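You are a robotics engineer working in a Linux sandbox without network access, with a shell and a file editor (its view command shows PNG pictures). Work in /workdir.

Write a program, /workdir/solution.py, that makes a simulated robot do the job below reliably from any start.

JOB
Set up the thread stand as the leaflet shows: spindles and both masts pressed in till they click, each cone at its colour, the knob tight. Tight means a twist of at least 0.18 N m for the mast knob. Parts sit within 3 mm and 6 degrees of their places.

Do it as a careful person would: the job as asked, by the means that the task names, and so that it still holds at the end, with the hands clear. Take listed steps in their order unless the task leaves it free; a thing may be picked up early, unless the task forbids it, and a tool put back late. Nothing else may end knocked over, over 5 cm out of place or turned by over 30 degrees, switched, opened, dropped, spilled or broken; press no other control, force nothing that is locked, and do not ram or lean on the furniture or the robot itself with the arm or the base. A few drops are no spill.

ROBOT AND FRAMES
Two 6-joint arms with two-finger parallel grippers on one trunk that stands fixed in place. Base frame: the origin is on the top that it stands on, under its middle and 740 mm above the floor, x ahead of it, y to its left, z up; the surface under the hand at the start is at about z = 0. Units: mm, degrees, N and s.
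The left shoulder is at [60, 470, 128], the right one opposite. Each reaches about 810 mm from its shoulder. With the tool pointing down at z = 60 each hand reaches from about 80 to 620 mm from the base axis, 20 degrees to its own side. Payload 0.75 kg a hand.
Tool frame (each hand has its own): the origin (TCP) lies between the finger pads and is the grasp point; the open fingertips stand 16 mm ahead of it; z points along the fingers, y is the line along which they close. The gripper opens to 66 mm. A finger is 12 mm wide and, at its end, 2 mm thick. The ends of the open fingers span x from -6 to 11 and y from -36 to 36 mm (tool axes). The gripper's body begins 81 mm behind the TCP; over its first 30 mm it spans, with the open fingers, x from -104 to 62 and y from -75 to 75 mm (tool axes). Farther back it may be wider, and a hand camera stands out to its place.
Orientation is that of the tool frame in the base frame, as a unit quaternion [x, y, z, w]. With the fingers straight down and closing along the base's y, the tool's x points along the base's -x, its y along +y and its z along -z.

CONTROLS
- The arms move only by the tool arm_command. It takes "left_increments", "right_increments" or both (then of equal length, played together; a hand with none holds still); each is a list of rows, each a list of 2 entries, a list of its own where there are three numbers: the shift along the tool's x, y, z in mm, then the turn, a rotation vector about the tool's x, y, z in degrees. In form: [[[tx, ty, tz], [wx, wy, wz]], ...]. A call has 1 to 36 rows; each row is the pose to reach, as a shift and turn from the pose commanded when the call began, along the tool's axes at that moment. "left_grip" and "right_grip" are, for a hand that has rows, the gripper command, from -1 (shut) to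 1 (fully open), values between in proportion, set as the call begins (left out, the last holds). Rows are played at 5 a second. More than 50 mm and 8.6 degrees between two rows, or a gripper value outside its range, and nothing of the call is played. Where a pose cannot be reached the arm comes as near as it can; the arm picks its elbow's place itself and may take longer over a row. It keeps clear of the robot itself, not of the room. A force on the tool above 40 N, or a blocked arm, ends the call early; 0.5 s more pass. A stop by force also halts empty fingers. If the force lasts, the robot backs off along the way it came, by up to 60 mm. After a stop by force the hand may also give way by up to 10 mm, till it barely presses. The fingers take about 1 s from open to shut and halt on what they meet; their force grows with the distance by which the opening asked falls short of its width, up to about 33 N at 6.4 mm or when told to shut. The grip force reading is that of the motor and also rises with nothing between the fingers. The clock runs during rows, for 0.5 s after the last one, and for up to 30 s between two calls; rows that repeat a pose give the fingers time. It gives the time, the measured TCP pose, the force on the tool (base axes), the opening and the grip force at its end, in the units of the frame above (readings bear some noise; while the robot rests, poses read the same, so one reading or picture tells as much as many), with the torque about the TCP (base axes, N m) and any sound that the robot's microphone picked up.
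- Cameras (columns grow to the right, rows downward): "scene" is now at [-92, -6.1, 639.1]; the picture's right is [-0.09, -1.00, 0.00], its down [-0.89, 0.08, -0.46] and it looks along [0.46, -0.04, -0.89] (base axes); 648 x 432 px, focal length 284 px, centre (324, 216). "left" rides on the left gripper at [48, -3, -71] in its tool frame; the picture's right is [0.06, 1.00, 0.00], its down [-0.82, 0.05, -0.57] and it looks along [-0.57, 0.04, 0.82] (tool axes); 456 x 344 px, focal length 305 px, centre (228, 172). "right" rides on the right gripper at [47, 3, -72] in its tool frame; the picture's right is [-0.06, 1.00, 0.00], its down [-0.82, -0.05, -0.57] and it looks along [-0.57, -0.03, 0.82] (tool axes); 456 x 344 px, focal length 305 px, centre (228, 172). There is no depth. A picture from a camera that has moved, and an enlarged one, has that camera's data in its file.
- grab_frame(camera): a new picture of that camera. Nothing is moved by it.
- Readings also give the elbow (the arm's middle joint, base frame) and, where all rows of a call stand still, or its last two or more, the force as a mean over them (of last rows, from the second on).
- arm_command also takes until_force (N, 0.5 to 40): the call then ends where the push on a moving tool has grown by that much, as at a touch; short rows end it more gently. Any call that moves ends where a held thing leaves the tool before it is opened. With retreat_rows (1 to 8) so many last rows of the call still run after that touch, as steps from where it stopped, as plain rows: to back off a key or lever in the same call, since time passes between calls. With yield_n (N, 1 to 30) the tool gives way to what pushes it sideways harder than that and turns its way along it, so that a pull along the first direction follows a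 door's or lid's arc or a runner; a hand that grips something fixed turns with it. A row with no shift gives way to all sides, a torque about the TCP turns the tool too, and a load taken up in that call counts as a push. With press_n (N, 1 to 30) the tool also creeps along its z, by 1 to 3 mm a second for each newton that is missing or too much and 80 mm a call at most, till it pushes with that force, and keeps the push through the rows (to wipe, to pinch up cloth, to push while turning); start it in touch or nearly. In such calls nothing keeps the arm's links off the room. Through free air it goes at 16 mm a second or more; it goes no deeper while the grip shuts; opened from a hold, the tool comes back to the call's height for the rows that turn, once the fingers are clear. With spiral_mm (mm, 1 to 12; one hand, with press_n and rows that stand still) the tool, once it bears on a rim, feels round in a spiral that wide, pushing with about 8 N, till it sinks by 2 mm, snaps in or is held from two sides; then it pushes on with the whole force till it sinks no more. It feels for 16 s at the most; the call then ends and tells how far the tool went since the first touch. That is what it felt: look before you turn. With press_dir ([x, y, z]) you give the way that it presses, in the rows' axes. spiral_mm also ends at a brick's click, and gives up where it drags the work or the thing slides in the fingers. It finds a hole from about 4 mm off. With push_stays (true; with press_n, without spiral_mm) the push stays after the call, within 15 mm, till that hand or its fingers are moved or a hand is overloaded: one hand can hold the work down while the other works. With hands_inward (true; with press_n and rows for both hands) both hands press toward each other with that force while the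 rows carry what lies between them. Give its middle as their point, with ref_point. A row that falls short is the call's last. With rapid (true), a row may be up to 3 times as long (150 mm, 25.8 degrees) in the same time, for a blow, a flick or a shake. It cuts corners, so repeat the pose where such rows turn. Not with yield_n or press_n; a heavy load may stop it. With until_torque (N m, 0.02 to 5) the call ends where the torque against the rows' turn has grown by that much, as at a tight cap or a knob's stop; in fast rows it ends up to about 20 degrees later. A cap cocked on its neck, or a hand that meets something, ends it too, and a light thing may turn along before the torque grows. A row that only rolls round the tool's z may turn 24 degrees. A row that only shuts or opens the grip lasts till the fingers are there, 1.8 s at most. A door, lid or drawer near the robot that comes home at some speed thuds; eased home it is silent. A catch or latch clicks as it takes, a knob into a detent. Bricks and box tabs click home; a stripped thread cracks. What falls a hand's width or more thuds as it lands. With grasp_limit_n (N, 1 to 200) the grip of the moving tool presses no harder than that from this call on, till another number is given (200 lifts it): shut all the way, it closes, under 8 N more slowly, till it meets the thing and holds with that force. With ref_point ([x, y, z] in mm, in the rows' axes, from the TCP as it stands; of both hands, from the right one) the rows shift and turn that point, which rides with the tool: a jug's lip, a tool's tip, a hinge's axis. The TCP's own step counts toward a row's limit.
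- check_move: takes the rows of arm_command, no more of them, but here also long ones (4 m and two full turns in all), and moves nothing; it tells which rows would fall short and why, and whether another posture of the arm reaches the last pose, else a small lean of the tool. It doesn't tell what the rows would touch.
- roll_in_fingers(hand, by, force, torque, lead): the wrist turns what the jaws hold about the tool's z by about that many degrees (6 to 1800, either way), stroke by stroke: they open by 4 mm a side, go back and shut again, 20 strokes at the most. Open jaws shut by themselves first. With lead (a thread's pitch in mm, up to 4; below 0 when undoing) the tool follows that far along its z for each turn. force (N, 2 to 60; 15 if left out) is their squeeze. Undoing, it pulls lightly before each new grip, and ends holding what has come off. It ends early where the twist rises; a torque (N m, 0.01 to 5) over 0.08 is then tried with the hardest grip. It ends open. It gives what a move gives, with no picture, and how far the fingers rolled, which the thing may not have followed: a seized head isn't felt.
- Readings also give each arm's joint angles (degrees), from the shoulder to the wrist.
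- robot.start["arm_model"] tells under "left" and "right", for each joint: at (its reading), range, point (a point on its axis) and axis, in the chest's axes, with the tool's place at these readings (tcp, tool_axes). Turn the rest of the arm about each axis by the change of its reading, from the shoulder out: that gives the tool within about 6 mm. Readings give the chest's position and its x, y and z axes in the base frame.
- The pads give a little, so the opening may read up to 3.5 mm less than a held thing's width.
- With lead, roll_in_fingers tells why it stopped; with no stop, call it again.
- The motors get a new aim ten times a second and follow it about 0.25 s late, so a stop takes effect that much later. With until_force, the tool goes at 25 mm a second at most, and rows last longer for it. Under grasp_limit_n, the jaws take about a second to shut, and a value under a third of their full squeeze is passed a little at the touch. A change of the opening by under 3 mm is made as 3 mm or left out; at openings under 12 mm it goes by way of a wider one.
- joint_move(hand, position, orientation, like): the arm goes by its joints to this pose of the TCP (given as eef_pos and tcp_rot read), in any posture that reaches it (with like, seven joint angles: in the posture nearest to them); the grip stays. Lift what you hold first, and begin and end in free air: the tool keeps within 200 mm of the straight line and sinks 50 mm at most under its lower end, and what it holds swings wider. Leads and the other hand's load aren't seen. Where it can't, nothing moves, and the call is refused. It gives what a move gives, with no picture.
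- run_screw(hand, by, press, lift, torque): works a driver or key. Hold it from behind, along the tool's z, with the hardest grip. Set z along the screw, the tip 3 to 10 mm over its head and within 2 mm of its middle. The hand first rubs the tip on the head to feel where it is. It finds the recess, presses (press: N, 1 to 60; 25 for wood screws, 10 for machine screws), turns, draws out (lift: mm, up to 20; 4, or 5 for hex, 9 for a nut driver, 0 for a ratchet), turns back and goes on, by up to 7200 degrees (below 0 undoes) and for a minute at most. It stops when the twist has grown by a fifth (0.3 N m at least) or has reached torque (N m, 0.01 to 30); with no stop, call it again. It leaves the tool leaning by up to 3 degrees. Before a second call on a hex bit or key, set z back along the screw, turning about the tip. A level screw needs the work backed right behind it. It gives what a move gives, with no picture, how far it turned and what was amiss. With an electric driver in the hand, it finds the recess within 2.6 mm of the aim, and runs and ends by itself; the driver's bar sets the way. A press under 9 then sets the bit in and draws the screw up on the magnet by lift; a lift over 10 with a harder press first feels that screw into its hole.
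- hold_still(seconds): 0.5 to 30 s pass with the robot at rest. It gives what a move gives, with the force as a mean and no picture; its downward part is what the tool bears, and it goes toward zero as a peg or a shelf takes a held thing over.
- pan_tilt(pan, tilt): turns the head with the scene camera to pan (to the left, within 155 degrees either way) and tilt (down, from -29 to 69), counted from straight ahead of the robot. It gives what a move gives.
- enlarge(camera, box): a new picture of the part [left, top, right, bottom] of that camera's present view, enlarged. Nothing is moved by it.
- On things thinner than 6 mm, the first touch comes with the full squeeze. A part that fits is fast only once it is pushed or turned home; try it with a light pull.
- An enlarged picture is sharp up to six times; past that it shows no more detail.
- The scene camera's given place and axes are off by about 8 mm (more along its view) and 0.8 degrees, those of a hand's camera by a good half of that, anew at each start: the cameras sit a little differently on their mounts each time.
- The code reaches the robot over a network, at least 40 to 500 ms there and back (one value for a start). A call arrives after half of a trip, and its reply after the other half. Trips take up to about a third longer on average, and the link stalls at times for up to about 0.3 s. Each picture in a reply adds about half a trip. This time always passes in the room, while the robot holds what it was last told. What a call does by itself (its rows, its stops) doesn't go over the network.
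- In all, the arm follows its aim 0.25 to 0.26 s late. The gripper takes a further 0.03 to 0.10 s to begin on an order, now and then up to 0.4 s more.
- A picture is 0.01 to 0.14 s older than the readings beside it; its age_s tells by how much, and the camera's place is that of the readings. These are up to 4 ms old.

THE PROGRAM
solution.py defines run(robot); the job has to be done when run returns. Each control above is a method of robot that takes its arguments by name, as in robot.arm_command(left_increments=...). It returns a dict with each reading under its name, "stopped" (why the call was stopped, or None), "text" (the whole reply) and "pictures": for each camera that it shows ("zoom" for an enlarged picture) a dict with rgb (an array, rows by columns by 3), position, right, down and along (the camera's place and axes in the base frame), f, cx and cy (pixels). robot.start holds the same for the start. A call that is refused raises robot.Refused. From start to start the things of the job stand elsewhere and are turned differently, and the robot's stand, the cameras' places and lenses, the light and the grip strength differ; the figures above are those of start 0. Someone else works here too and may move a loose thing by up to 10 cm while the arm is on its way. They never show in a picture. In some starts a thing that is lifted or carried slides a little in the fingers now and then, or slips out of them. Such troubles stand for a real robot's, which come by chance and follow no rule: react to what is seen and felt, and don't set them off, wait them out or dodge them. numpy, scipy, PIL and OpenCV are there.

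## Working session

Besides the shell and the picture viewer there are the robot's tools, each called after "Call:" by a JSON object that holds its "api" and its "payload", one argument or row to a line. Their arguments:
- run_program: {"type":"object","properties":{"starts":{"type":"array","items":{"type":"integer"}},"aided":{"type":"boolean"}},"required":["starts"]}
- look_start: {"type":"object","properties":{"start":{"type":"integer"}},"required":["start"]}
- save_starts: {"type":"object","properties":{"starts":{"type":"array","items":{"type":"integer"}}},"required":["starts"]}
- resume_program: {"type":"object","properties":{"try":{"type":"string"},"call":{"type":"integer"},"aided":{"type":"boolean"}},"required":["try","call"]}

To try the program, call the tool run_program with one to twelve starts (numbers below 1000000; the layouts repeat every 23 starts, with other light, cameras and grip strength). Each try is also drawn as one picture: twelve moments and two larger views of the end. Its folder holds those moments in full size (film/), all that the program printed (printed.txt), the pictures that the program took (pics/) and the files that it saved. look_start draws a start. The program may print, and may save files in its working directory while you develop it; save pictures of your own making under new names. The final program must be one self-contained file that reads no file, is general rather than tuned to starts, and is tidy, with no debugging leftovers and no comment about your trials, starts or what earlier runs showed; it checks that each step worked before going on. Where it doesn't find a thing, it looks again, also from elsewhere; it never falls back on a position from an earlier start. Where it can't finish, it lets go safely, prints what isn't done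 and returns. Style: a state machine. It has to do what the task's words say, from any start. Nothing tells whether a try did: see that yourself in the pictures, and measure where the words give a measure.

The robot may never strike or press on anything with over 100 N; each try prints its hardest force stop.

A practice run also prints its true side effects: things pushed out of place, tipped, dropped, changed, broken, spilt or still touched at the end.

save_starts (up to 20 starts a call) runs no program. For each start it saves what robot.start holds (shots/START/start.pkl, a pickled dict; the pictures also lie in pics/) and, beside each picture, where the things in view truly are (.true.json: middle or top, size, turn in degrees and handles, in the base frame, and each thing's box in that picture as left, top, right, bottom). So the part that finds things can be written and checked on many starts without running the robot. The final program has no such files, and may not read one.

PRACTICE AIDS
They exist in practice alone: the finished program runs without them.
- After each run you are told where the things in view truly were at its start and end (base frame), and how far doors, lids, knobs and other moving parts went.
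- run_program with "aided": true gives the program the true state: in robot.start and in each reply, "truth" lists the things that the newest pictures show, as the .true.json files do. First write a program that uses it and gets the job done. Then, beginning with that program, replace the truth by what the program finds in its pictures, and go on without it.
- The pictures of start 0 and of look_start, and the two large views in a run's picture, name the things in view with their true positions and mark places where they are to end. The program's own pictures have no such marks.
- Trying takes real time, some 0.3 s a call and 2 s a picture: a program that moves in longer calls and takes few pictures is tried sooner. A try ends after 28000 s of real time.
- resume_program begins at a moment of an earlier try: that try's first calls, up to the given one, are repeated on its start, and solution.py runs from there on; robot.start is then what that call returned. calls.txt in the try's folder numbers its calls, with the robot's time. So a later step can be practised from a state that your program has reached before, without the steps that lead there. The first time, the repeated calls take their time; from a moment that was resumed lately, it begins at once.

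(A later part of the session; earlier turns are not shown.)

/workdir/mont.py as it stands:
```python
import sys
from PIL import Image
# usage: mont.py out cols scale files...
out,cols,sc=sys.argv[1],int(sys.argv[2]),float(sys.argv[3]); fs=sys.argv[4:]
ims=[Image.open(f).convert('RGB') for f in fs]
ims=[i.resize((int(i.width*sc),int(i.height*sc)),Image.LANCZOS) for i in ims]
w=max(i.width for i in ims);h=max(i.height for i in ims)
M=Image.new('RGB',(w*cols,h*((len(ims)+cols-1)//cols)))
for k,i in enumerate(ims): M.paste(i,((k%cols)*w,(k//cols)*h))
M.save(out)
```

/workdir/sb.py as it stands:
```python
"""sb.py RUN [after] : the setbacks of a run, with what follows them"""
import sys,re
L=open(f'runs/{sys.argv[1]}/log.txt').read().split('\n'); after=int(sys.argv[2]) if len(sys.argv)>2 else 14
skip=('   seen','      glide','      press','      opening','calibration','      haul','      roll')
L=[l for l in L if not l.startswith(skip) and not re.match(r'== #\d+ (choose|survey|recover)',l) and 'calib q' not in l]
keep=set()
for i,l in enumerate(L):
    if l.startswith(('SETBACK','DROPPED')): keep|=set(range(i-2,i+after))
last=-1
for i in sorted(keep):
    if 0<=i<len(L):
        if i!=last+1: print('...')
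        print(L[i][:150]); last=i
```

Call:
{"api": "run_program", "payload": {
  "starts": [140,141,142,143,144,145,146,147,148,149,150,151]
}}

```text
start 140: the program ran to its end; ended at 1142 s after 569 calls; force stops 0; side effects: none; picture: runs/050_start140/film.png
truly, at the start (base frame, mm): thread stand base middle [343.0, 31.0, 20.0], turned -91.0 degrees; cone holder middle [392.0, -355.0, 16.0], turned -105.0 degrees; overlock cone middle [385.0, 315.0, 48.0], turned -83.0 degrees; cone holder middle [458.0, -460.0, 16.0], turned 153.0 degrees; overlock cone middle [291.0, 288.0, 48.0], turned -74.0 degrees; cone holder middle [484.0, 6.0, 16.0], turned -91.0 degrees; overlock cone middle [387.0, 406.0, 48.0], turned 93.0 degrees; cone holder middle [240.0, -169.0, 16.0], turned 98.0 degrees; overlock cone middle [297.0, 487.0, 48.0], turned 175.0 degrees; thread guide bar middle [170.0, 85.0, 7.0], turned -59.0 degrees; spindle middle [480.0, -203.0, 59.0], turned -78.0 degrees; spindle middle [488.0, -240.0, 59.0], turned -78.0 degrees; spindle middle [495.0, -277.0, 59.0], turned -78.0 degrees; spindle middle [503.0, -314.0, 59.0], turned -78.0 degrees; lower mast middle [511.0, -354.0, 83.0], turned -78.0 degrees; mast extension middle [309.0, -390.0, 58.0], turned -106.0 degrees
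truly, at the end (base frame, mm): thread stand base middle [329.0, -123.0, 20.0], turned -80.0 degrees; cone holder middle [343.0, -182.0, 39.0], turned -140.0 degrees; overlock cone middle [306.0, 18.0, 75.0], turned -118.0 degrees; cone holder middle [359.0, -265.0, 39.0], turned -169.0 degrees; overlock cone middle [322.0, -63.0, 75.0], turned -91.0 degrees; overlock cone middle [343.0, -183.0, 75.0], turned 92.0 degrees; overlock cone middle [359.0, -265.0, 75.0], turned 35.0 degrees; thread guide bar middle [333.0, -122.0, 248.0], turned -79.0 degrees; lower mast middle [333.0, -123.0, 90.0], turned -80.0 degrees; mast extension middle [333.0, -123.0, 209.0], turned -79.0 degrees; mast knob middle [333.0, -123.0, 264.0], turned -90.0 degrees; leaflet middle [591.0, 269.0, 133.0], turned -96.0 degrees; spindle block middle [495.0, -279.0, 13.0], turned -78.0 degrees
The thread stand is set up.

start 141: the program ran to its end; ended at 1380 s after 632 calls; force stops 0; side effects: none; picture: runs/050_start141/film.png
truly, at the start (base frame, mm): thread stand base middle [294.0, -5.0, 20.0], turned -90.0 degrees; cone holder middle [502.0, -167.0, 16.0], turned -117.0 degrees; overlock cone middle [341.0, 274.0, 48.0], turned -106.0 degrees; cone holder middle [11.0, -195.0, 16.0], turned 80.0 degrees; overlock cone middle [98.0, 224.0, 48.0], turned 128.0 degrees; cone holder middle [262.0, -267.0, 16.0], turned 111.0 degrees; overlock cone middle [302.0, 418.0, 48.0], turned -13.0 degrees; cone holder middle [274.0, -519.0, 16.0], turned -41.0 degrees; overlock cone middle [65.0, 329.0, 48.0], turned -64.0 degrees; thread guide bar middle [107.0, 0.0, 7.0], turned 97.0 degrees; spindle middle [361.0, -294.0, 59.0], turned -70.0 degrees;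 spindle middle [374.0, -329.0, 59.0], turned -70.0 degrees; spindle middle [387.0, -365.0, 59.0], turned -70.0 degrees; spindle middle [400.0, -401.0, 59.0], turned -70.0 degrees; lower mast middle [414.0, -438.0, 83.0], turned -70.0 degrees; mast extension middle [303.0, -424.0, 58.0], turned -121.0 degrees
truly, at the end (base frame, mm): thread stand base middle [234.0, -84.0, 20.0], turned -69.0 degrees; overlock cone middle [185.0, 51.0, 75.0], turned -146.0 degrees; cone holder middle [215.0, -28.0, 39.0], turned 57.0 degrees; overlock cone middle [216.0, -29.0, 75.0], turned 66.0 degrees; overlock cone middle [259.0, -141.0, 75.0], turned -157.0 degrees; cone holder middle [290.0, -218.0, 39.0], turned 10.0 degrees; overlock cone middle [290.0, -217.0, 75.0], turned -68.0 degrees; thread guide bar middle [237.0, -83.0, 248.0], turned 111.0 degrees; spindle middle [185.0, 52.0, 56.0], turned -25.0 degrees; lower mast middle [237.0, -83.0, 90.0], turned 21.0 degrees; mast extension middle [237.0, -83.0, 209.0], turned -68.0 degrees; mast knob middle [237.0, -83.0, 264.0], turned 153.0 degrees; spindle block middle [385.0, -368.0, 13.0], turned -69.0 degrees; leaflet middle [585.0, 222.0, 133.0], turned -78.0 degrees
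pick: the yellow cone is not where it was
pick: the teal cone is not where it was
The thread stand is set up.

start 142: the program ran to its end; ended at 1280 s after 632 calls; force stops 0; side effects: none; picture: runs/050_start142/film.png
truly, at the start (base frame, mm): thread stand base middle [367.0, 70.0, 20.0], turned 93.0 degrees; cone holder middle [82.0, -250.0, 16.0], turned -122.0 degrees; overlock cone middle [318.0, 311.0, 48.0], turned -11.0 degrees; cone holder middle [138.0, -54.0, 16.0], turned -88.0 degrees; overlock cone middle [171.0, 254.0, 48.0], turned 131.0 degrees; cone holder middle [488.0, -454.0, 16.0], turned 68.0 degrees; overlock cone middle [356.0, 428.0, 48.0], turned 18.0 degrees; cone holder middle [541.0, -251.0, 16.0], turned 62.0 degrees; overlock cone middle [203.0, 371.0, 48.0], turned 53.0 degrees; thread guide bar middle [237.0, -10.0, 7.0], turned -89.0 degrees; spindle middle [306.0, -164.0, 59.0], turned -59.0 degrees; spindle middle [326.0, -197.0, 59.0], turned -59.0 degrees; spindle middle [346.0, -229.0, 59.0], turned -59.0 degrees; spindle middle [365.0, -262.0, 59.0], turned -59.0 degrees; lower mast middle [386.0, -296.0, 83.0], turned -59.0 degrees; mast extension middle [243.0, -232.0, 58.0], turned -53.0 degrees
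truly, at the end (base frame, mm): thread stand base middle [202.0, -50.0, 20.0], turned 49.0 degrees; cone holder middle [296.0, 61.0, 39.0], turned 32.0 degrees; overlock cone middle [105.0, -158.0, 75.0], turned -158.0 degrees; overlock cone middle [160.0, -92.0, 75.0], turned 165.0 degrees; overlock cone middle [240.0, -2.0, 75.0], turned -54.0 degrees; overlock cone middle [296.0, 61.0, 75.0], turned 87.0 degrees; thread guide bar middle [200.0, -48.0, 248.0], turned -131.0 degrees; spindle middle [295.0, 62.0, 56.0], turned -115.0 degrees; lower mast middle [200.0, -48.0, 90.0], turned -41.0 degrees; mast extension middle [200.0, -48.0, 209.0], turned -41.0 degrees; mast knob middle [200.0, -48.0, 264.0], turned 173.0 degrees; spindle block middle [345.0, -232.0, 13.0], turned -58.0 degrees; leaflet middle [570.0, 224.0, 133.0], turned -86.0 degrees
The thread stand is set up.

start 143: the program ran to its end; ended at 1069 s after 555 calls; force stops 0; side effects: none; picture: runs/050_start143/film.png
truly, at the start (base frame, mm): thread stand base middle [373.0, 34.0, 20.0], turned -96.0 degrees; cone holder middle [158.0, -109.0, 16.0], turned 161.0 degrees; overlock cone middle [414.0, 300.0, 48.0], turned 146.0 degrees; cone holder middle [186.0, -306.0, 16.0], turned -32.0 degrees; overlock cone middle [203.0, 277.0, 48.0], turned 85.0 degrees; cone holder middle [579.0, -158.0, 16.0], turned -119.0 degrees; overlock cone middle [353.0, 442.0, 48.0], turned 8.0 degrees; cone holder middle [161.0, -202.0, 16.0], turned 148.0 degrees; overlock cone middle [184.0, 375.0, 48.0], turned -147.0 degrees; thread guide bar middle [156.0, 81.0, 7.0], turned -122.0 degrees; spindle middle [393.0, -229.0, 59.0], turned -87.0 degrees; spindle middle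 [395.0, -267.0, 59.0], turned -87.0 degrees; spindle middle [397.0, -305.0, 59.0], turned -87.0 degrees; spindle middle [399.0, -343.0, 59.0], turned -87.0 degrees; lower mast middle [401.0, -383.0, 83.0], turned -87.0 degrees; mast extension middle [334.0, -301.0, 58.0], turned -53.0 degrees
truly, at the end (base frame, mm): thread stand base middle [291.0, -95.0, 20.0], turned -105.0 degrees; overlock cone middle [331.0, 44.0, 75.0], turned 118.0 degrees; cone holder middle [279.0, -153.0, 39.0], turned -92.0 degrees; overlock cone middle [310.0, -38.0, 75.0], turned 146.0 degrees; overlock cone middle [279.0, -154.0, 75.0], turned -127.0 degrees; overlock cone middle [257.0, -235.0, 75.0], turned -132.0 degrees; thread guide bar middle [295.0, -95.0, 248.0], turned -105.0 degrees; spindle middle [331.0, 45.0, 56.0], turned -117.0 degrees; lower mast middle [294.0, -95.0, 90.0], turned -15.0 degrees; mast extension middle [294.0, -95.0, 209.0], turned -15.0 degrees; mast knob middle [294.0, -95.0, 264.0], turned -14.0 degrees; spindle block middle [396.0, -308.0, 13.0], turned -87.0 degrees; leaflet middle [596.0, 290.0, 133.0], turned -96.0 degrees
The thread stand is set up.

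start 144: the program ran to its end; ended at 1661 s after 757 calls; force stops 0; side effects: none; picture: runs/050_start144/film.png
truly, at the start (base frame, mm): thread stand base middle [306.0, 46.0, 20.0], turned -84.0 degrees; cone holder middle [508.0, -382.0, 16.0], turned 14.0 degrees; overlock cone middle [421.0, 300.0, 48.0], turned -96.0 degrees; cone holder middle [290.0, -214.0, 16.0], turned 61.0 degrees; overlock cone middle [295.0, 314.0, 48.0], turned -78.0 degrees; cone holder middle [425.0, -7.0, 16.0], turned -89.0 degrees; overlock cone middle [427.0, 388.0, 48.0], turned -13.0 degrees; cone holder middle [209.0, -314.0, 16.0], turned -70.0 degrees; overlock cone middle [341.0, 496.0, 48.0], turned -160.0 degrees; thread guide bar middle [151.0, 111.0, 7.0], turned -78.0 degrees; spindle middle [426.0, -130.0, 59.0], turned -61.0 degrees; spindle middle [445.0, -164.0, 59.0], turned -61.0 degrees; spindle middle [463.0, -197.0, 59.0], turned -61.0 degrees; spindle middle [481.0, -230.0, 59.0], turned -61.0 degrees; lower mast middle [501.0, -265.0, 83.0], turned -61.0 degrees; mast extension middle [386.0, -357.0, 58.0], turned -119.0 degrees
truly, at the end (base frame, mm): thread stand base middle [320.0, -106.0, 20.0], turned -71.0 degrees; cone holder middle [369.0, -243.0, 39.0], turned 33.0 degrees; overlock cone middle [277.0, 32.0, 75.0], turned -137.0 degrees; overlock cone middle [303.0, -49.0, 75.0], turned -103.0 degrees; overlock cone middle [343.0, -164.0, 75.0], turned 5.0 degrees; overlock cone middle [369.0, -242.0, 75.0], turned 30.0 degrees; thread guide bar middle [200.0, 67.0, 12.0], turned -95.0 degrees; lower mast middle [323.0, -105.0, 90.0], turned -71.0 degrees; mast extension middle [323.0, -105.0, 209.0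], turned -71.0 degrees; mast knob middle [361.0, -439.0, 9.0], turned -167.0 degrees; leaflet middle [611.0, 300.0, 133.0], turned -97.0 degrees; spindle block middle [463.0, -198.0, 13.0], turned -61.0 degrees
place: the left arm was stopped: stopped in row 18 (left hand): the held thing left the tool; the commanded pose is now the measured one
place: the right arm was stopped: stopped in row 5 (right hand): the held thing left the tool; the commanded pose is now the measured one
place: the right arm was stopped: stopped in row 7 (right hand): the held thing left the tool; the commanded pose is now the measured one
place: the right arm was stopped: stopped in row 11 (right hand): the held thing left the tool; the commanded pose is now the measured one
hunt: the guide bar is nowhere to be seen
hunt: the guide bar is nowhere to be seen
hunt: the guide bar is nowhere to be seen
Not done: 1 x guide bar, 1 x knob

start 145: the program ran to its end; ended at 1364 s after 612 calls; force stops 0; side effects: none; picture: runs/050_start145/film.png
truly, at the start (base frame, mm): thread stand base middle [522.0, -22.0, 20.0], turned -11.0 degrees; cone holder middle [547.0, -221.0, 16.0], turned 141.0 degrees; overlock cone middle [357.0, 182.0, 48.0], turned -120.0 degrees; cone holder middle [146.0, -122.0, 16.0], turned 164.0 degrees; overlock cone middle [242.0, 272.0, 48.0], turned 4.0 degrees; cone holder middle [137.0, 0.0, 16.0], turned -39.0 degrees; overlock cone middle [319.0, 394.0, 48.0], turned -53.0 degrees; cone holder middle [283.0, -173.0, 16.0], turned 109.0 degrees; overlock cone middle [300.0, 494.0, 48.0], turned 2.0 degrees; thread guide bar middle [269.0, 42.0, 7.0], turned -93.0 degrees; spindle middle [419.0, -210.0, 59.0], turned -91.0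 degrees; spindle middle [418.0, -248.0, 59.0], turned -91.0 degrees; spindle middle [418.0, -286.0, 59.0], turned -91.0 degrees; spindle middle [417.0, -324.0, 59.0], turned -91.0 degrees; lower mast middle [416.0, -364.0, 83.0], turned -91.0 degrees; mast extension middle [292.0, -346.0, 58.0], turned -112.0 degrees
truly, at the end (base frame, mm): thread stand base middle [253.0, -76.0, 20.0], turned 27.0 degrees; overlock cone middle [124.0, -139.0, 75.0], turned 176.0 degrees; overlock cone middle [199.0, -101.0, 75.0], turned -92.0 degrees; cone holder middle [306.0, -47.0, 39.0], turned -56.0 degrees; overlock cone middle [307.0, -48.0, 75.0], turned -145.0 degrees; cone holder middle [382.0, -8.0, 39.0], turned 104.0 degrees; overlock cone middle [383.0, -9.0, 75.0], turned 14.0 degrees; thread guide bar middle [252.0, -73.0, 248.0], turned 26.0 degrees; lower mast middle [252.0, -73.0, 90.0], turned -63.0 degrees; mast extension middle [252.0, -73.0, 209.0], turned -64.0 degrees; mast knob middle [252.0, -73.0, 264.0], turned 22.0 degrees; leaflet middle [543.0, 294.0, 133.0], turned -85.0 degrees; spindle block middle [417.0, -288.0, 13.0], turned -91.0 degrees
place: the left arm was stopped: stopped in row 8 (left hand): the held thing left the tool; the commanded pose is now the measured one
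The thread stand is set up.

start 146: the program ran to its end; ended at 1259 s after 564 calls; force stops 0; side effects: none; picture: runs/050_start146/film.png
truly, at the start (base frame, mm): thread stand base middle [334.0, 42.0, 20.0], turned -92.0 degrees; cone holder middle [214.0, -410.0, 16.0], turned 47.0 degrees; overlock cone middle [432.0, 299.0, 48.0], turned -99.0 degrees; cone holder middle [554.0, -193.0, 16.0], turned -17.0 degrees; overlock cone middle [248.0, 281.0, 48.0], turned 104.0 degrees; cone holder middle [465.0, -7.0, 16.0], turned 113.0 degrees; overlock cone middle [379.0, 465.0, 48.0], turned 37.0 degrees; cone holder middle [163.0, -306.0, 16.0], turned -17.0 degrees; overlock cone middle [233.0, 486.0, 48.0], turned 21.0 degrees; thread guide bar middle [194.0, 29.0, 7.0], turned 107.0 degrees; spindle middle [401.0, -258.0, 59.0], turned -89.0 degrees; spindle middle [402.0, -296.0, 59.0], turned -89.0 degrees; spindle middle [403.0, -334.0, 59.0], turned -89.0 degrees; spindle middle [403.0, -372.0, 59.0], turned -89.0 degrees; lower mast middle [404.0, -412.0, 83.0], turned -89.0 degrees; mast extension middle [335.0, -352.0, 58.0], turned -71.0 degrees
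truly, at the end (base frame, mm): thread stand base middle [229.0, -68.0, 20.0], turned -58.0 degrees; cone holder middle [263.0, -118.0, 39.0], turned -11.0 degrees; overlock cone middle [154.0, 56.0, 75.0], turned -158.0 degrees; cone holder middle [308.0, -190.0, 39.0], turned -32.0 degrees; overlock cone middle [200.0, -17.0, 75.0], turned 76.0 degrees; overlock cone middle [263.0, -119.0, 75.0], turned -5.0 degrees; cone holder middle [200.0, -16.0, 39.0], turned -91.0 degrees; overlock cone middle [308.0, -192.0, 75.0], turned 173.0 degrees; thread guide bar middle [232.0, -66.0, 248.0], turned 122.0 degrees; spindle middle [155.0, 57.0, 56.0], turned -13.0 degrees; lower mast middle [232.0, -66.0, 90.0], turned -58.0 degrees; mast extension middle [232.0, -66.0, 209.0], turned -58.0 degrees; mast knob middle [232.0, -66.0, 264.0], turned -137.0 degrees; spindle block middle [400.0, -337.0, 13.0], turned -88.0 degrees; leaflet middle [616.0, 362.0, 133.0], turned -94.0 degrees
The thread stand is set up.

start 147: the program ran to its end; ended at 1313 s after 644 calls; force stops 0; side effects: none; picture: runs/050_start147/film.png
truly, at the start (base frame, mm): thread stand base middle [425.0, -77.0, 20.0], turned 156.0 degrees; cone holder middle [30.0, -221.0, 16.0], turned -129.0 degrees; overlock cone middle [327.0, 184.0, 48.0], turned -107.0 degrees; cone holder middle [211.0, -281.0, 16.0], turned 49.0 degrees; overlock cone middle [182.0, 206.0, 48.0], turned -95.0 degrees; cone holder middle [121.0, 13.0, 16.0], turned -20.0 degrees; overlock cone middle [337.0, 341.0, 48.0], turned -122.0 degrees; cone holder middle [110.0, -294.0, 16.0], turned 22.0 degrees; overlock cone middle [230.0, 326.0, 48.0], turned 57.0 degrees; thread guide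 bar middle [196.0, -1.0, 7.0], turned -92.0 degrees; spindle middle [444.0, -273.0, 59.0], turned -116.0 degrees; spindle middle [428.0, -307.0, 59.0], turned -116.0 degrees; spindle middle [411.0, -342.0, 59.0], turned -116.0 degrees; spindle middle [395.0, -376.0, 59.0], turned -116.0 degrees; lower mast middle [377.0, -412.0, 83.0], turned -116.0 degrees; mast extension middle [214.0, -386.0, 58.0], turned -70.0 degrees
truly, at the end (base frame, mm): thread stand base middle [292.0, -88.0, 20.0], turned 175.0 degrees; overlock cone middle [436.0, -102.0, 75.0], turned -111.0 degrees; cone holder middle [352.0, -97.0, 39.0], turned 45.0 degrees; overlock cone middle [353.0, -97.0, 75.0], turned -24.0 degrees; overlock cone middle [233.0, -86.0, 75.0], turned -156.0 degrees; cone holder middle [232.0, -85.0, 39.0], turned 122.0 degrees; overlock cone middle [148.0, -77.0, 75.0], turned 127.0 degrees; thread guide bar middle [292.0, -91.0, 248.0], turned -5.0 degrees; lower mast middle [292.0, -91.0, 90.0], turned -95.0 degrees; mast extension middle [292.0, -91.0, 209.0], turned -5.0 degrees; mast knob middle [292.0, -91.0, 264.0], turned -10.0 degrees; spindle block middle [410.0, -344.0, 13.0], turned -115.0 degrees; leaflet middle [571.0, 317.0, 133.0], turned -84.0 degrees
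pick: the right arm was stopped: stopped in row 7 (right hand): the held thing left the tool; the commanded pose is now the measured one
pick: the mast extension is not where it was
place: the right arm was stopped: stopped in row 6 (right hand): the held thing left the tool; the commanded pose is now the measured one
pick: the mast extension is not where it was
The thread stand is set up.

start 148: the program ran to its end; ended at 1171 s after 595 calls; force stops 0; side effects: none; picture: runs/050_start148/film.png
truly, at the start (base frame, mm): thread stand base middle [319.0, 30.0, 20.0], turned -88.0 degrees; cone holder middle [573.0, -75.0, 16.0], turned -138.0 degrees; overlock cone middle [408.0, 299.0, 48.0], turned -112.0 degrees; cone holder middle [310.0, -393.0, 16.0], turned 117.0 degrees; overlock cone middle [201.0, 227.0, 48.0], turned -170.0 degrees; cone holder middle [490.0, -12.0, 16.0], turned 71.0 degrees; overlock cone middle [467.0, 405.0, 48.0], turned 171.0 degrees; cone holder middle [311.0, -210.0, 16.0], turned -103.0 degrees; overlock cone middle [260.0, 486.0, 48.0], turned 119.0 degrees; thread guide bar middle [174.0, -23.0, 7.0], turned -75.0 degrees; spindle middle [447.0, -203.0, 59.0], turned -107.0 degrees; spindle middle [436.0, -239.0, 59.0], turned -107.0 degrees; spindle middle [425.0, -275.0, 59.0], turned -107.0 degrees; spindle middle [415.0, -312.0, 59.0], turned -107.0 degrees; lower mast middle [403.0, -350.0, 83.0], turned -107.0 degrees; mast extension middle [259.0, -281.0, 58.0], turned -77.0 degrees
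truly, at the end (base frame, mm): thread stand base middle [205.0, -83.0, 20.0], turned -147.0 degrees; overlock cone middle [330.0, -8.0, 75.0], turned -139.0 degrees; overlock cone middle [257.0, -55.0, 75.0], turned -167.0 degrees; overlock cone middle [157.0, -118.0, 75.0], turned 98.0 degrees; overlock cone middle [83.0, -165.0, 75.0], turned 150.0 degrees; thread guide bar middle [207.0, -86.0, 248.0], turned -147.0 degrees; lower mast middle [207.0, -86.0, 90.0], turned -57.0 degrees; mast extension middle [207.0, -86.0, 209.0], turned -58.0 degrees; mast knob middle [207.0, -86.0, 264.0], turned 34.0 degrees; spindle block middle [423.0, -278.0, 13.0], turned -106.0 degrees; leaflet middle [627.0, 361.0, 133.0], turned -93.0 degrees
The thread stand is set up.

start 149: the program ran to its end; ended at 3324 s after 983 calls; force stops 2, the hardest at 56 N; side effects: spindle block tipped; machine leaflet was pushed out of place; picture: runs/050_start149/film.png
truly, at the start (base frame, mm): thread stand base middle [331.0, 21.0, 20.0], turned -89.0 degrees; cone holder middle [468.0, -108.0, 16.0], turned 80.0 degrees; overlock cone middle [381.0, 348.0, 48.0], turned -115.0 degrees; cone holder middle [178.0, -223.0, 16.0], turned 110.0 degrees; overlock cone middle [151.0, 295.0, 48.0], turned -175.0 degrees; cone holder middle [265.0, -229.0, 16.0], turned 80.0 degrees; overlock cone middle [445.0, 472.0, 48.0], turned -92.0 degrees; cone holder middle [97.0, -50.0, 16.0], turned -4.0 degrees; overlock cone middle [218.0, 414.0, 48.0], turned 110.0 degrees; thread guide bar middle [234.0, 30.0, 7.0], turned -86.0 degrees; spindle middle [473.0, -232.0, 59.0], turned -64.0 degrees; spindle middle [489.0, -266.0, 59.0], turned -64.0 degrees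; spindle middle [506.0, -300.0, 59.0], turned -64.0 degrees; spindle middle [522.0, -335.0, 59.0], turned -64.0 degrees; lower mast middle [539.0, -371.0, 83.0], turned -64.0 degrees; mast extension middle [260.0, -386.0, 58.0], turned -52.0 degrees
truly, at the end (base frame, mm): thread stand base middle [358.0, -144.0, 20.0], turned -78.0 degrees; cone holder middle [468.0, -108.0, 16.0], turned 80.0 degrees; overlock cone middle [381.0, 348.0, 48.0], turned -115.0 degrees; cone holder middle [178.0, -223.0, 16.0], turned 110.0 degrees; overlock cone middle [151.0, 295.0, 48.0], turned -175.0 degrees; cone holder middle [265.0, -229.0, 16.0], turned 80.0 degrees; overlock cone middle [445.0, 472.0, 48.0], turned -92.0 degrees; cone holder middle [97.0, -50.0, 16.0], turned -4.0 degrees; overlock cone middle [218.0, 414.0, 48.0], turned 110.0 degrees; thread guide bar middle [234.0, 30.0, 7.0], turned -86.0 degrees; spindle middle [332.0, -2.0, 56.0], turned -33.0 degrees; spindle middle [349.0, -85.0, 56.0], turned -34.0 degrees; spindle middle [536.0, -363.0, 6.0], turned -53.0 degrees; spindle middle [447.0, -608.0, 6.0], turned -112.0 degrees; lower mast middle [541.0, -388.0, 8.0], turned -144.0 degrees; mast extension middle [260.0, -386.0, 58.0], turned -52.0 degrees
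pick: the right arm was stopped: stopped in row 10 (right hand): the held thing left the tool; the commanded pose is now the measured one
pick: the spindle is not where it was
pick: the fingers did not get hold of the spindle
hunt: the right arm was stopped: stopped in row 12 (right hand): the force on the tool passed its limit at 56 N (the readings are from after the stop); the commanded pose is now the measured one
review: the right arm was stopped: stopped in row 13 (right hand): the force on the tool passed its limit at 56 N (the readings are from after the stop); the commanded pose is now the measured one
hunt: the spindle is nowhere to be seen
pick: the fingers did not get hold of the spindle
hunt: the spindle is nowhere to be seen
pick: the fingers did not get hold of the spindle
Not done: 2 x spindle, 4 x cone holder, 4 x cone, 1 x lower mast, 1 x mast extension, 1 x guide bar, 1 x knob

start 150: the program ran to its end; ended at 1186 s after 546 calls; force stops 0; side effects: none; picture: runs/050_start150/film.png
truly, at the start (base frame, mm): thread stand base middle [323.0, -30.0, 20.0], turned -85.0 degrees; cone holder middle [51.0, -118.0, 16.0], turned 96.0 degrees; overlock cone middle [339.0, 237.0, 48.0], turned -58.0 degrees; cone holder middle [549.0, -245.0, 16.0], turned 82.0 degrees; overlock cone middle [141.0, 203.0, 48.0], turned -110.0 degrees; cone holder middle [129.0, -298.0, 16.0], turned -129.0 degrees; overlock cone middle [237.0, 293.0, 48.0], turned 43.0 degrees; cone holder middle [215.0, -332.0, 16.0], turned -87.0 degrees; overlock cone middle [134.0, 305.0, 48.0], turned 160.0 degrees; thread guide bar middle [161.0, -36.0, 7.0], turned 79.0 degrees; spindle middle [336.0, -276.0, 59.0], turned -83.0 degrees; spindle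 middle [341.0, -313.0, 59.0], turned -83.0 degrees; spindle middle [345.0, -351.0, 59.0], turned -83.0 degrees; spindle middle [350.0, -389.0, 59.0], turned -83.0 degrees; lower mast middle [354.0, -429.0, 83.0], turned -83.0 degrees; mast extension middle [272.0, -312.0, 58.0], turned -94.0 degrees
truly, at the end (base frame, mm): thread stand base middle [247.0, -87.0, 20.0], turned -107.0 degrees; overlock cone middle [296.0, 51.0, 75.0], turned -77.0 degrees; overlock cone middle [268.0, -30.0, 75.0], turned -157.0 degrees; cone holder middle [295.0, 51.0, 39.0], turned 93.0 degrees; overlock cone middle [233.0, -146.0, 75.0], turned 71.0 degrees; cone holder middle [268.0, -30.0, 39.0], turned -89.0 degrees; overlock cone middle [207.0, -225.0, 75.0], turned 173.0 degrees; thread guide bar middle [251.0, -87.0, 248.0], turned 72.0 degrees; spindle middle [294.0, 51.0, 56.0], turned -105.0 degrees; spindle middle [207.0, -226.0, 56.0], turned -28.0 degrees; lower mast middle [251.0, -88.0, 90.0], turned -18.0 degrees; mast extension middle [251.0, -88.0, 209.0], turned -108.0 degrees; mast knob middle [251.0, -88.0, 264.0], turned 0.0 degrees; spindle block middle [344.0, -354.0, 13.0], turned -83.0 degrees; leaflet middle [544.0, 190.0, 133.0], turned -101.0 degrees
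pick: the cone holder is not where it was
The thread stand is set up.

start 151: the program ran to its end; ended at 1288 s after 563 calls; force stops 0; side effects: none; picture: runs/050_start151/film.png
truly, at the start (base frame, mm): thread stand base middle [361.0, 32.0, 20.0], turned -95.0 degrees; cone holder middle [174.0, -303.0, 16.0], turned 44.0 degrees; overlock cone middle [450.0, 278.0, 48.0], turned -105.0 degrees; cone holder middle [619.0, -217.0, 16.0], turned -16.0 degrees; overlock cone middle [175.0, 300.0, 48.0], turned 107.0 degrees; cone holder middle [586.0, -99.0, 16.0], turned 124.0 degrees; overlock cone middle [416.0, 399.0, 48.0], turned 158.0 degrees; cone holder middle [483.0, -118.0, 16.0], turned 62.0 degrees; overlock cone middle [226.0, 466.0, 48.0], turned 131.0 degrees; thread guide bar middle [209.0, 13.0, 7.0], turned 74.0 degrees; spindle middle [406.0, -204.0, 59.0], turned -92.0 degrees; spindle middle [404.0, -242.0, 59.0], turned -92.0 degrees; spindle middle [403.0, -280.0, 59.0], turned -92.0 degrees; spindle middle [402.0, -318.0, 59.0], turned -92.0 degrees; lower mast middle [400.0, -358.0, 83.0], turned -92.0 degrees; mast extension middle [222.0, -232.0, 58.0], turned -86.0 degrees
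truly, at the end (base frame, mm): thread stand base middle [186.0, -78.0, 20.0], turned -132.0 degrees; cone holder middle [286.0, 28.0, 39.0], turned 2.0 degrees; overlock cone middle [285.0, 27.0, 75.0], turned -147.0 degrees; overlock cone middle [228.0, -37.0, 75.0], turned -175.0 degrees; overlock cone middle [148.0, -126.0, 75.0], turned 103.0 degrees; overlock cone middle [91.0, -186.0, 75.0], turned -151.0 degrees; thread guide bar middle [189.0, -80.0, 248.0], turned 48.0 degrees; spindle middle [286.0, 28.0, 56.0], turned -13.0 degrees; lower mast middle [188.0, -80.0, 90.0], turned -42.0 degrees; mast extension middle [188.0, -80.0, 209.0], turned -42.0 degrees; mast knob middle [188.0, -80.0, 264.0], turned 72.0 degrees; spindle block middle [401.0, -283.0, 13.0], turned -92.0 degrees; leaflet middle [636.0, 272.0, 133.0], turned -85.0 degrees
The thread stand is set up.
```

```bash
cd /workdir && python3 sb.py 050_start144 16 | head -150
```

```text
...
== #361 place t=682
      #362 arm_command ['heard: thud', 'stopped in row 18 (left hand): the held thing left the tool; the commanded pose is now the measured one']
SETBACK place the left arm was stopped: stopped in row 18 (left hand): the held thing left the tool; the commanded pose is now the measured one
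== #371 pick t=694
pick teal cone [287.29 195.92   0.  ] lean 0 to -60.0 [294.06 -44.92  26.  ] lean 0 left tilt 20 20 cost 0.5
   #373 cone q=0.93 n=85 d [ 0.2 -0.2  0.1 -0.1  0.1 -0. ] at [287.3 195.7   0.1]
   #375 cone q=0.77 n=75 d [-0.4 -0.   0.4 -0.1  0.1 -0. ] at [287.3 195.9   0.5]
      held [-0.72 -0.13  0.39  0.04 -0.22 -0.28]
== #379 place t=710
   #381 held_cone q=0.73 n=67 d [ 0.2 -0.5  0.3  0.   0.1 -0. ] at [291.7 -45.2 125.3]
   #394 placed_cone q=0.91 n=82 d [ 0.4 -0.6  1.3 -0.   0.2 -0. ] at [293.6 -45.5  27.3]
== #394 pick t=736
pick orange cone [411.71 305.4    0.  ] lean 0 to -145.0 [266.56  35.51  26.  ] lean 0 left tilt 0 0 cost 0.0
   #396 cone q=0.97 n=88 d [-1.2 -2.   0.1 -0.2  0.1  0. ] at [409.7 304.3   0.1]
   #398 cone q=0.85 n=82 d [-0.1 -0.6 -0.3 -0.2  0.1 -0. ] at [409.5 304.   -0.1]
      held [ 0.68 -0.44  1.12 -0.09 -0.16 -0.1 ]
== #402 place t=750
   #404 held_cone q=0.85 n=77 d [ 0.5 -1.  -0.2 -0.4  0.1  0. ] at [264.5  33.9 124.4]
...
== #509 place t=943
      #510 arm_command ['stopped in row 5 (right hand): the held thing left the tool; the commanded pose is now the measured one']
SETBACK place the right arm was stopped: stopped in row 5 (right hand): the held thing left the tool; the commanded pose is now the measured one
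== #519 review t=955
   #521 examine_bar q=0.78 n=334 d [ 0.7  0.   0.6  0.1 -0.1  0.1] at [137.1 115.9   0.6]
   #523 examine_bar q=0.78 n=334 d [ 0.7  0.   0.6  0.1 -0.1  0.1] at [137.1 115.9   0.6]
   #525 examine_bar q=0.78 n=334 d [ 0.7  0.   0.6  0.1 -0.1  0.1] at [137.1 115.9   0.6]
== #525 pick t=974
pick guide bar [137.11 115.84   0.61] lean 0 to 0.0 [ 313.42 -102.17  241.5 ] lean 0 right tilt -15 -15 cost 2.2
   #528 bar q=0.67 n=58 d [ 0.2 -0.4 -0.4 -0.   0.  -0.1] at [136.8 115.6   0.2]
   #530 bar q=0.71 n=55 d [-0.2  0.2  0.1  0.   0.   0. ] at [136.9 115.8   0.3]
      held [ 0.4   0.38 -0.24 -0.   -0.11  0.14]
== #534 place t=1003
      #535 arm_command ['heard: thud', 'stopped in row 7 (right hand): the held thing left the tool; the commanded pose is now the measured one']
SETBACK place the right arm was stopped: stopped in row 7 (right hand): the held thing left the tool; the commanded pose is now the measured one
== #544 review t=1014
   #546 examine_bar q=0.76 n=324 d [ 0.8  0.1  0.8  0.1 -0.1  0.1] at [139.4 118.1   0.8]
   #548 examine_bar q=0.76 n=324 d [ 0.8  0.1  0.8  0.1 -0.1  0.1] at [139.4 118.1   0.8]
   #550 examine_bar q=0.76 n=324 d [ 0.8  0.1  0.8  0.1 -0.1  0.1] at [139.4 118.1   0.8]
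== #550 pick t=1034
pick guide bar [139.41 118.11   0.79] lean 0 to 0.0 [ 313.42 -102.17  241.5 ] lean 0 right tilt 10 10 cost 3.4
   #553 bar q=0.94 n=122 d [-2.7  0.1  1.  -0.   0.1 -0. ] at [139.9 115.4   1.8]
   #555 bar q=0.95 n=123 d [ 0.6 -0.2 -0.5 -0.   0.1  0. ] at [140.  116.    1.3]
      held [-0.23 -1.08  1.54  0.01  0.02 -0.05]
== #559 place t=1062
      #560 arm_command ['heard: thud', 'stopped in row 11 (right hand): the held thing left the tool; the commanded pose is now the measured one']
SETBACK place the right arm was stopped: stopped in row 11 (right hand): the held thing left the tool; the commanded pose is now the measured one
== #569 hunt t=1074
   hunt guide bar 0.33 [190.  70.   8.] lean 0
   #577 examine_bar q=0.18 n=68 d [-33.    8.4   0.2   0.   -0.    0.1] at [179.3  38.2   0.4]
   #579 examine_bar q=0.18 n=68 d [-33.    8.4   0.2   0.   -0.    0.1] at [179.3  38.2   0.4]
   #581 examine_bar q=0.18 n=68 d [-33.    8.4   0.2   0.   -0.    0.1] at [179.3  38.2   0.4]
   hunt guide bar 0.33 [190.  70.   8.] lean 0
   hunt guide bar 0.35 [193.  65.   7.] lean 0
   hunt guide bar 0.34 [190.  26.   7.] lean 0
   #587 examine_bar q=0.22 n=95 d [ 1.9 -0.4 -0.   0.   0.  -0.2] at [190.2  28.3   0. ]
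   #589 examine_bar q=0.22 n=95 d [ 1.9 -0.4 -0.   0.   0.  -0.2] at [190.2  28.3   0. ]
   #591 examine_bar q=0.22 n=95 d [ 1.9 -0.4 -0.   0.   0.  -0.2] at [190.2  28.3   0. ]
   hunt guide bar 0.37 [200.  87.   7.] lean 0
SETBACK hunt the guide bar is nowhere to be seen
== #632 hunt t=1270
   hunt guide bar 0.36 [190.  70.   8.] lean 0
   #640 examine_bar q=0.21 n=87 d [-3.8 -0.8 -0.7  0.   0.1 -0.1] at [190.8  66.4  -0.6]
   #642 examine_bar q=0.21 n=87 d [-3.8 -0.8 -0.7  0.   0.1 -0.1] at [190.8  66.4  -0.6]
   #644 examine_bar q=0.21 n=87 d [-3.8 -0.8 -0.7  0.   0.1 -0.1] at [190.8  66.4  -0.6]
   hunt guide bar 0.35 [190.  70.   8.] lean 0
   hunt guide bar 0.37 [191.  38.   8.] lean 0
   #650 examine_bar q=0.25 n=102 d [-22.    3.8   0.6   0.   -0.3  -0.2] at [185.5  16.1   0.9]
   #652 examine_bar q=0.25 n=102 d [-22.    3.8   0.6   0.   -0.3  -0.2] at [185.5  16.1   0.9]
   #654 examine_bar q=0.25 n=102 d [-22.    3.8   0.6   0.   -0.3  -0.2] at [185.5  16.1   0.9]
SETBACK hunt the guide bar is nowhere to be seen
== #694 hunt t=1465
   hunt guide bar 0.35 [190.  70.   8.] lean 0
   #702 examine_bar q=0.22 n=92 d [-2.6 -0.8 -0.3  0.   0.1 -0. ] at [191.   67.6  -0.1]
   #704 examine_bar q=0.22 n=92 d [-2.6 -0.8 -0.3  0.   0.1 -0. ] at [191.   67.6  -0.1]
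   #706 examine_bar q=0.22 n=92 d [-2.6 -0.8 -0.3  0.   0.1 -0. ] at [191.   67.6  -0.1]
   hunt guide bar 0.34 [190.  70.   8.] lean 0
   hunt guide bar 0.37 [190.  26.   7.] lean 0
   hunt guide bar 0.36 [193.  70.   7.] lean 0
   #712 examine_bar q=0.24 n=99 d [ 4.2  0.1  0.3  0.   0.  -0. ] at [190.   30.5   0.4]
   #714 examine_bar q=0.24 n=99 d [ 4.2  0.1  0.3  0.   0.  -0. ] at [190.   30.5   0.4]
   #716 examine_bar q=0.24 n=99 d [ 4.2  0.1  0.3  0.   0.  -0. ] at [190.   30.5   0.4]
   hunt guide bar 0.37 [188.  70.   7.] lean 0
SETBACK hunt the guide bar is nowhere to be seen
== #757 give_up t=1659
== #757 finish t=1659
```

View /workdir/runs/050_start144/film.png

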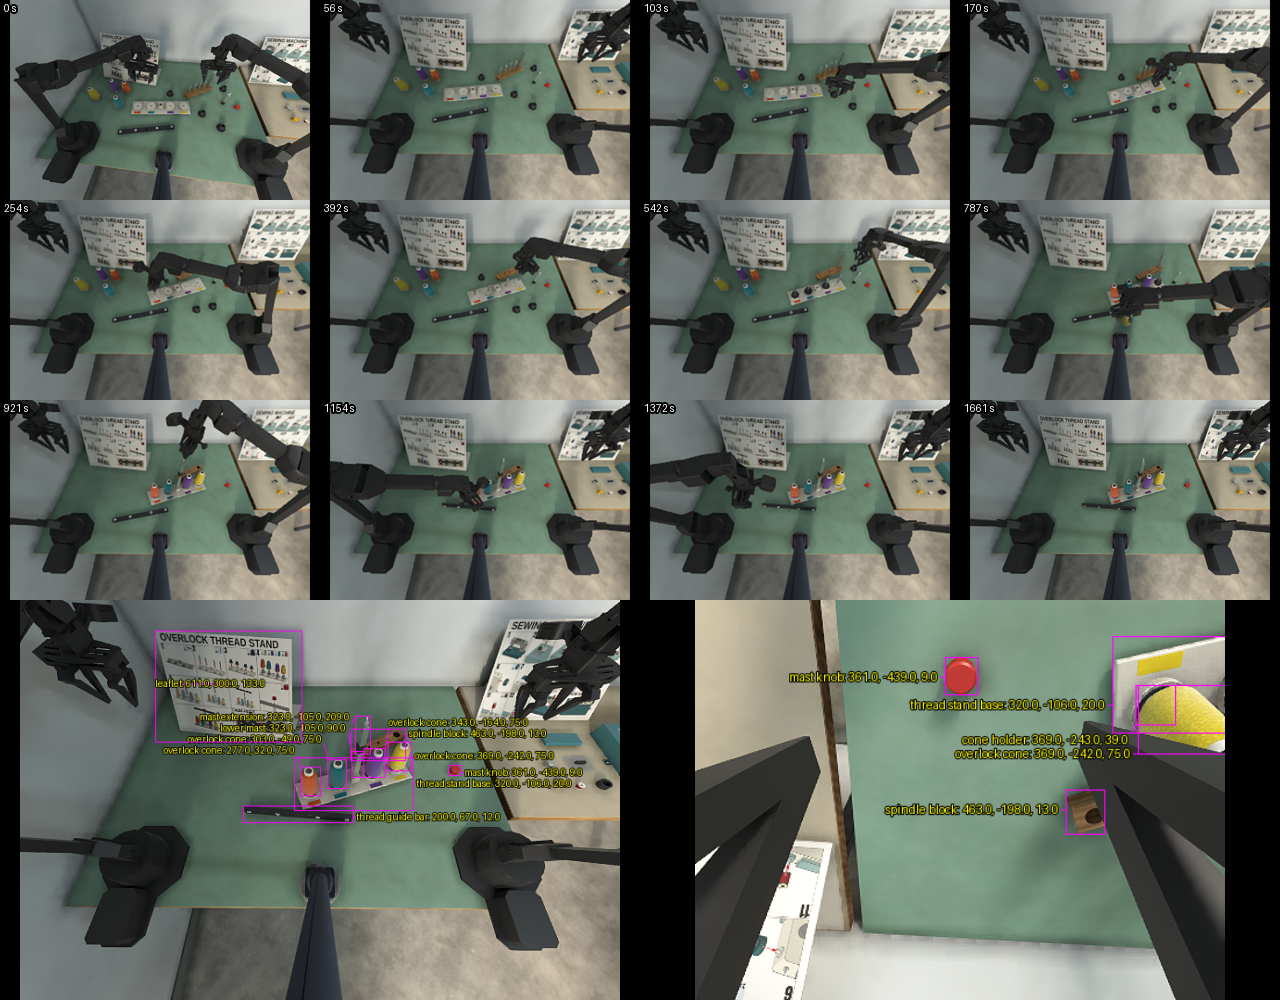

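```bash
cd /workdir && awk '/== #(49|50)[0-9] pick/,/== #569/' runs/050_start144/log.txt | grep -v seen | cut -c1-170; python3 dm.py 050_start144 4 1 503 505 528 530 553 555 577 579; cat dm.py
```

```text
== #501 pick t=928
pick guide bar [141.53 114.2    0.  ] lean 0 to 0.0 [ 313.42 -102.17  241.5 ] lean 0 right tilt 10 10 cost 1.7
   #503 bar q=0.91 n=118 d [-0.   0.1  1.  -0.  -0.   0. ] at [141.5 114.2   1. ]
      glide [ 0.69 -1.06  0.71] [-0.  0.  0.] z 28.6 [0.2, 1.5, 1.3]
   #505 bar q=0.97 n=125 d [-0.7  0.1  0.  -0.   0.1  0. ] at [141.5 113.5   1. ]
      glide [-0.08 -1.23 -2.78] [-0.5  0.1  0. ] z 23.7 [0.2, -2.2, 1.2]
      glide [-0.42 -0.08 -1.15] [-0.1  0.   0. ] z 19.8 [0.6, -0.9, 0.6]
      opening 0 23.3 33.4
      held [-0.33 -0.65  1.83 -0.07 -0.07 -0.07]
      glide [0.18 1.79 1.7 ] [ 0.2  0.  -0.1] z 37.9 [0.3, -0.6, -3.1]
== #509 place t=943
      #510 arm_command ['stopped in row 5 (right hand): the held thing left the tool; the commanded pose is now the measured one']
SETBACK place the right arm was stopped: stopped in row 5 (right hand): the held thing left the tool; the commanded pose is now the measured one
== #510 recover t=945
      opening 30 30.0 0.2
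== #512 survey t=948
== #519 choose t=955
== #519 review t=955
   #521 examine_bar q=0.78 n=334 d [ 0.7  0.   0.6  0.1 -0.1  0.1] at [137.1 115.9   0.6]
   #523 examine_bar q=0.78 n=334 d [ 0.7  0.   0.6  0.1 -0.1  0.1] at [137.1 115.9   0.6]
   #525 examine_bar q=0.78 n=334 d [ 0.7  0.   0.6  0.1 -0.1  0.1] at [137.1 115.9   0.6]
== #525 choose t=974
== #525 pick t=974
pick guide bar [137.11 115.84   0.61] lean 0 to 0.0 [ 313.42 -102.17  241.5 ] lean 0 right tilt -15 -15 cost 2.2
   #528 bar q=0.67 n=58 d [ 0.2 -0.4 -0.4 -0.   0.  -0.1] at [136.8 115.6   0.2]
      glide [-0.6  -0.97 -0.33] [-0.1  0.2  0.5] z 26.4 [-0.2, -4.3, 1.0]
   #530 bar q=0.71 n=55 d [-0.2  0.2  0.1  0.   0.   0. ] at [136.9 115.8   0.3]
      glide [ 0.37 -0.54 -1.03] [ 0.  -0.1 -0.1] z 21.7 [-0.8, -4.6, 0.1]
      glide [-0.33 -0.3   0.44] [ 0.  -0.1 -0.1] z 17.9 [-1.0, -5.3, 0.7]
      opening 0 23.3 33.2
      held [ 0.4   0.38 -0.24 -0.   -0.11  0.14]
      glide [-0.14 -0.27 -2.86] [-0.4  0.1 -0.1] z 38.1 [0.0, -0.5, -3.3]
== #534 place t=1003
      #535 arm_command ['heard: thud', 'stopped in row 7 (right hand): the held thing left the tool; the commanded pose is now the measured one']
SETBACK place the right arm was stopped: stopped in row 7 (right hand): the held thing left the tool; the commanded pose is now the measured one
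== #535 recover t=1005
      opening 30 30.0 0.1
== #537 survey t=1008
== #544 choose t=1014
== #544 review t=1014
   #546 examine_bar q=0.76 n=324 d [ 0.8  0.1  0.8  0.1 -0.1  0.1] at [139.4 118.1   0.8]
   #548 examine_bar q=0.76 n=324 d [ 0.8  0.1  0.8  0.1 -0.1  0.1] at [139.4 118.1   0.8]
   #550 examine_bar q=0.76 n=324 d [ 0.8  0.1  0.8  0.1 -0.1  0.1] at [139.4 118.1   0.8]
== #550 choose t=1034
== #550 pick t=1034
pick guide bar [139.41 118.11   0.79] lean 0 to 0.0 [ 313.42 -102.17  241.5 ] lean 0 right tilt 10 10 cost 3.4
   #553 bar q=0.94 n=122 d [-2.7  0.1  1.  -0.   0.1 -0. ] at [139.9 115.4   1.8]
      glide [ 0.95 -0.55 -1.78] [-0.5  0.1 -0. ] z 29.4 [-0.6, -2.7, -0.1]
   #555 bar q=0.95 n=123 d [ 0.6 -0.2 -0.5 -0.   0.1  0. ] at [140.  116.    1.3]
      glide [0.16 0.47 2.21] [ 0.2 -0.   0.1] z 24.0 [0.2, 0.5, 2.1]
      glide [-1.29  0.26  0.1 ] [ 0.2 -0.   0.1] z 20.0 [0.4, 0.3, 0.9]
      opening 0 23.3 33.2
      held [-0.23 -1.08  1.54  0.01  0.02 -0.05]
      glide [-0.4  -0.56 -2.3 ] [-0.3  0.1  0.1] z 38.5 [-0.4, 0.4, -2.6]
== #559 place t=1062
      #560 arm_command ['heard: thud', 'stopped in row 11 (right hand): the held thing left the tool; the commanded pose is now the measured one']
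SETBACK place the right arm was stopped: stopped in row 11 (right hand): the held thing left the tool; the commanded pose is now the measured one
== #560 recover t=1065
      opening 30 30.0 0.1
== #562 survey t=1068
== #569 choose t=1074
"""dm.py run cols scale numbers/prefixes... -> view/m.png"""
import sys,glob,subprocess
run=sorted(glob.glob('runs/'+sys.argv[1]+'*'))[-1] if '_' not in sys.argv[1] else 'runs/'+sys.argv[1]
fs=[]
for a in sys.argv[4:]:
    n,_,t=a.partition('_'); fs+=sorted(glob.glob(f'{run}/dbg/{int(n):04d}_{t}*.jpg'))
subprocess.run(['python3','mont.py','view/m.png',sys.argv[2],sys.argv[3]]+fs)
```

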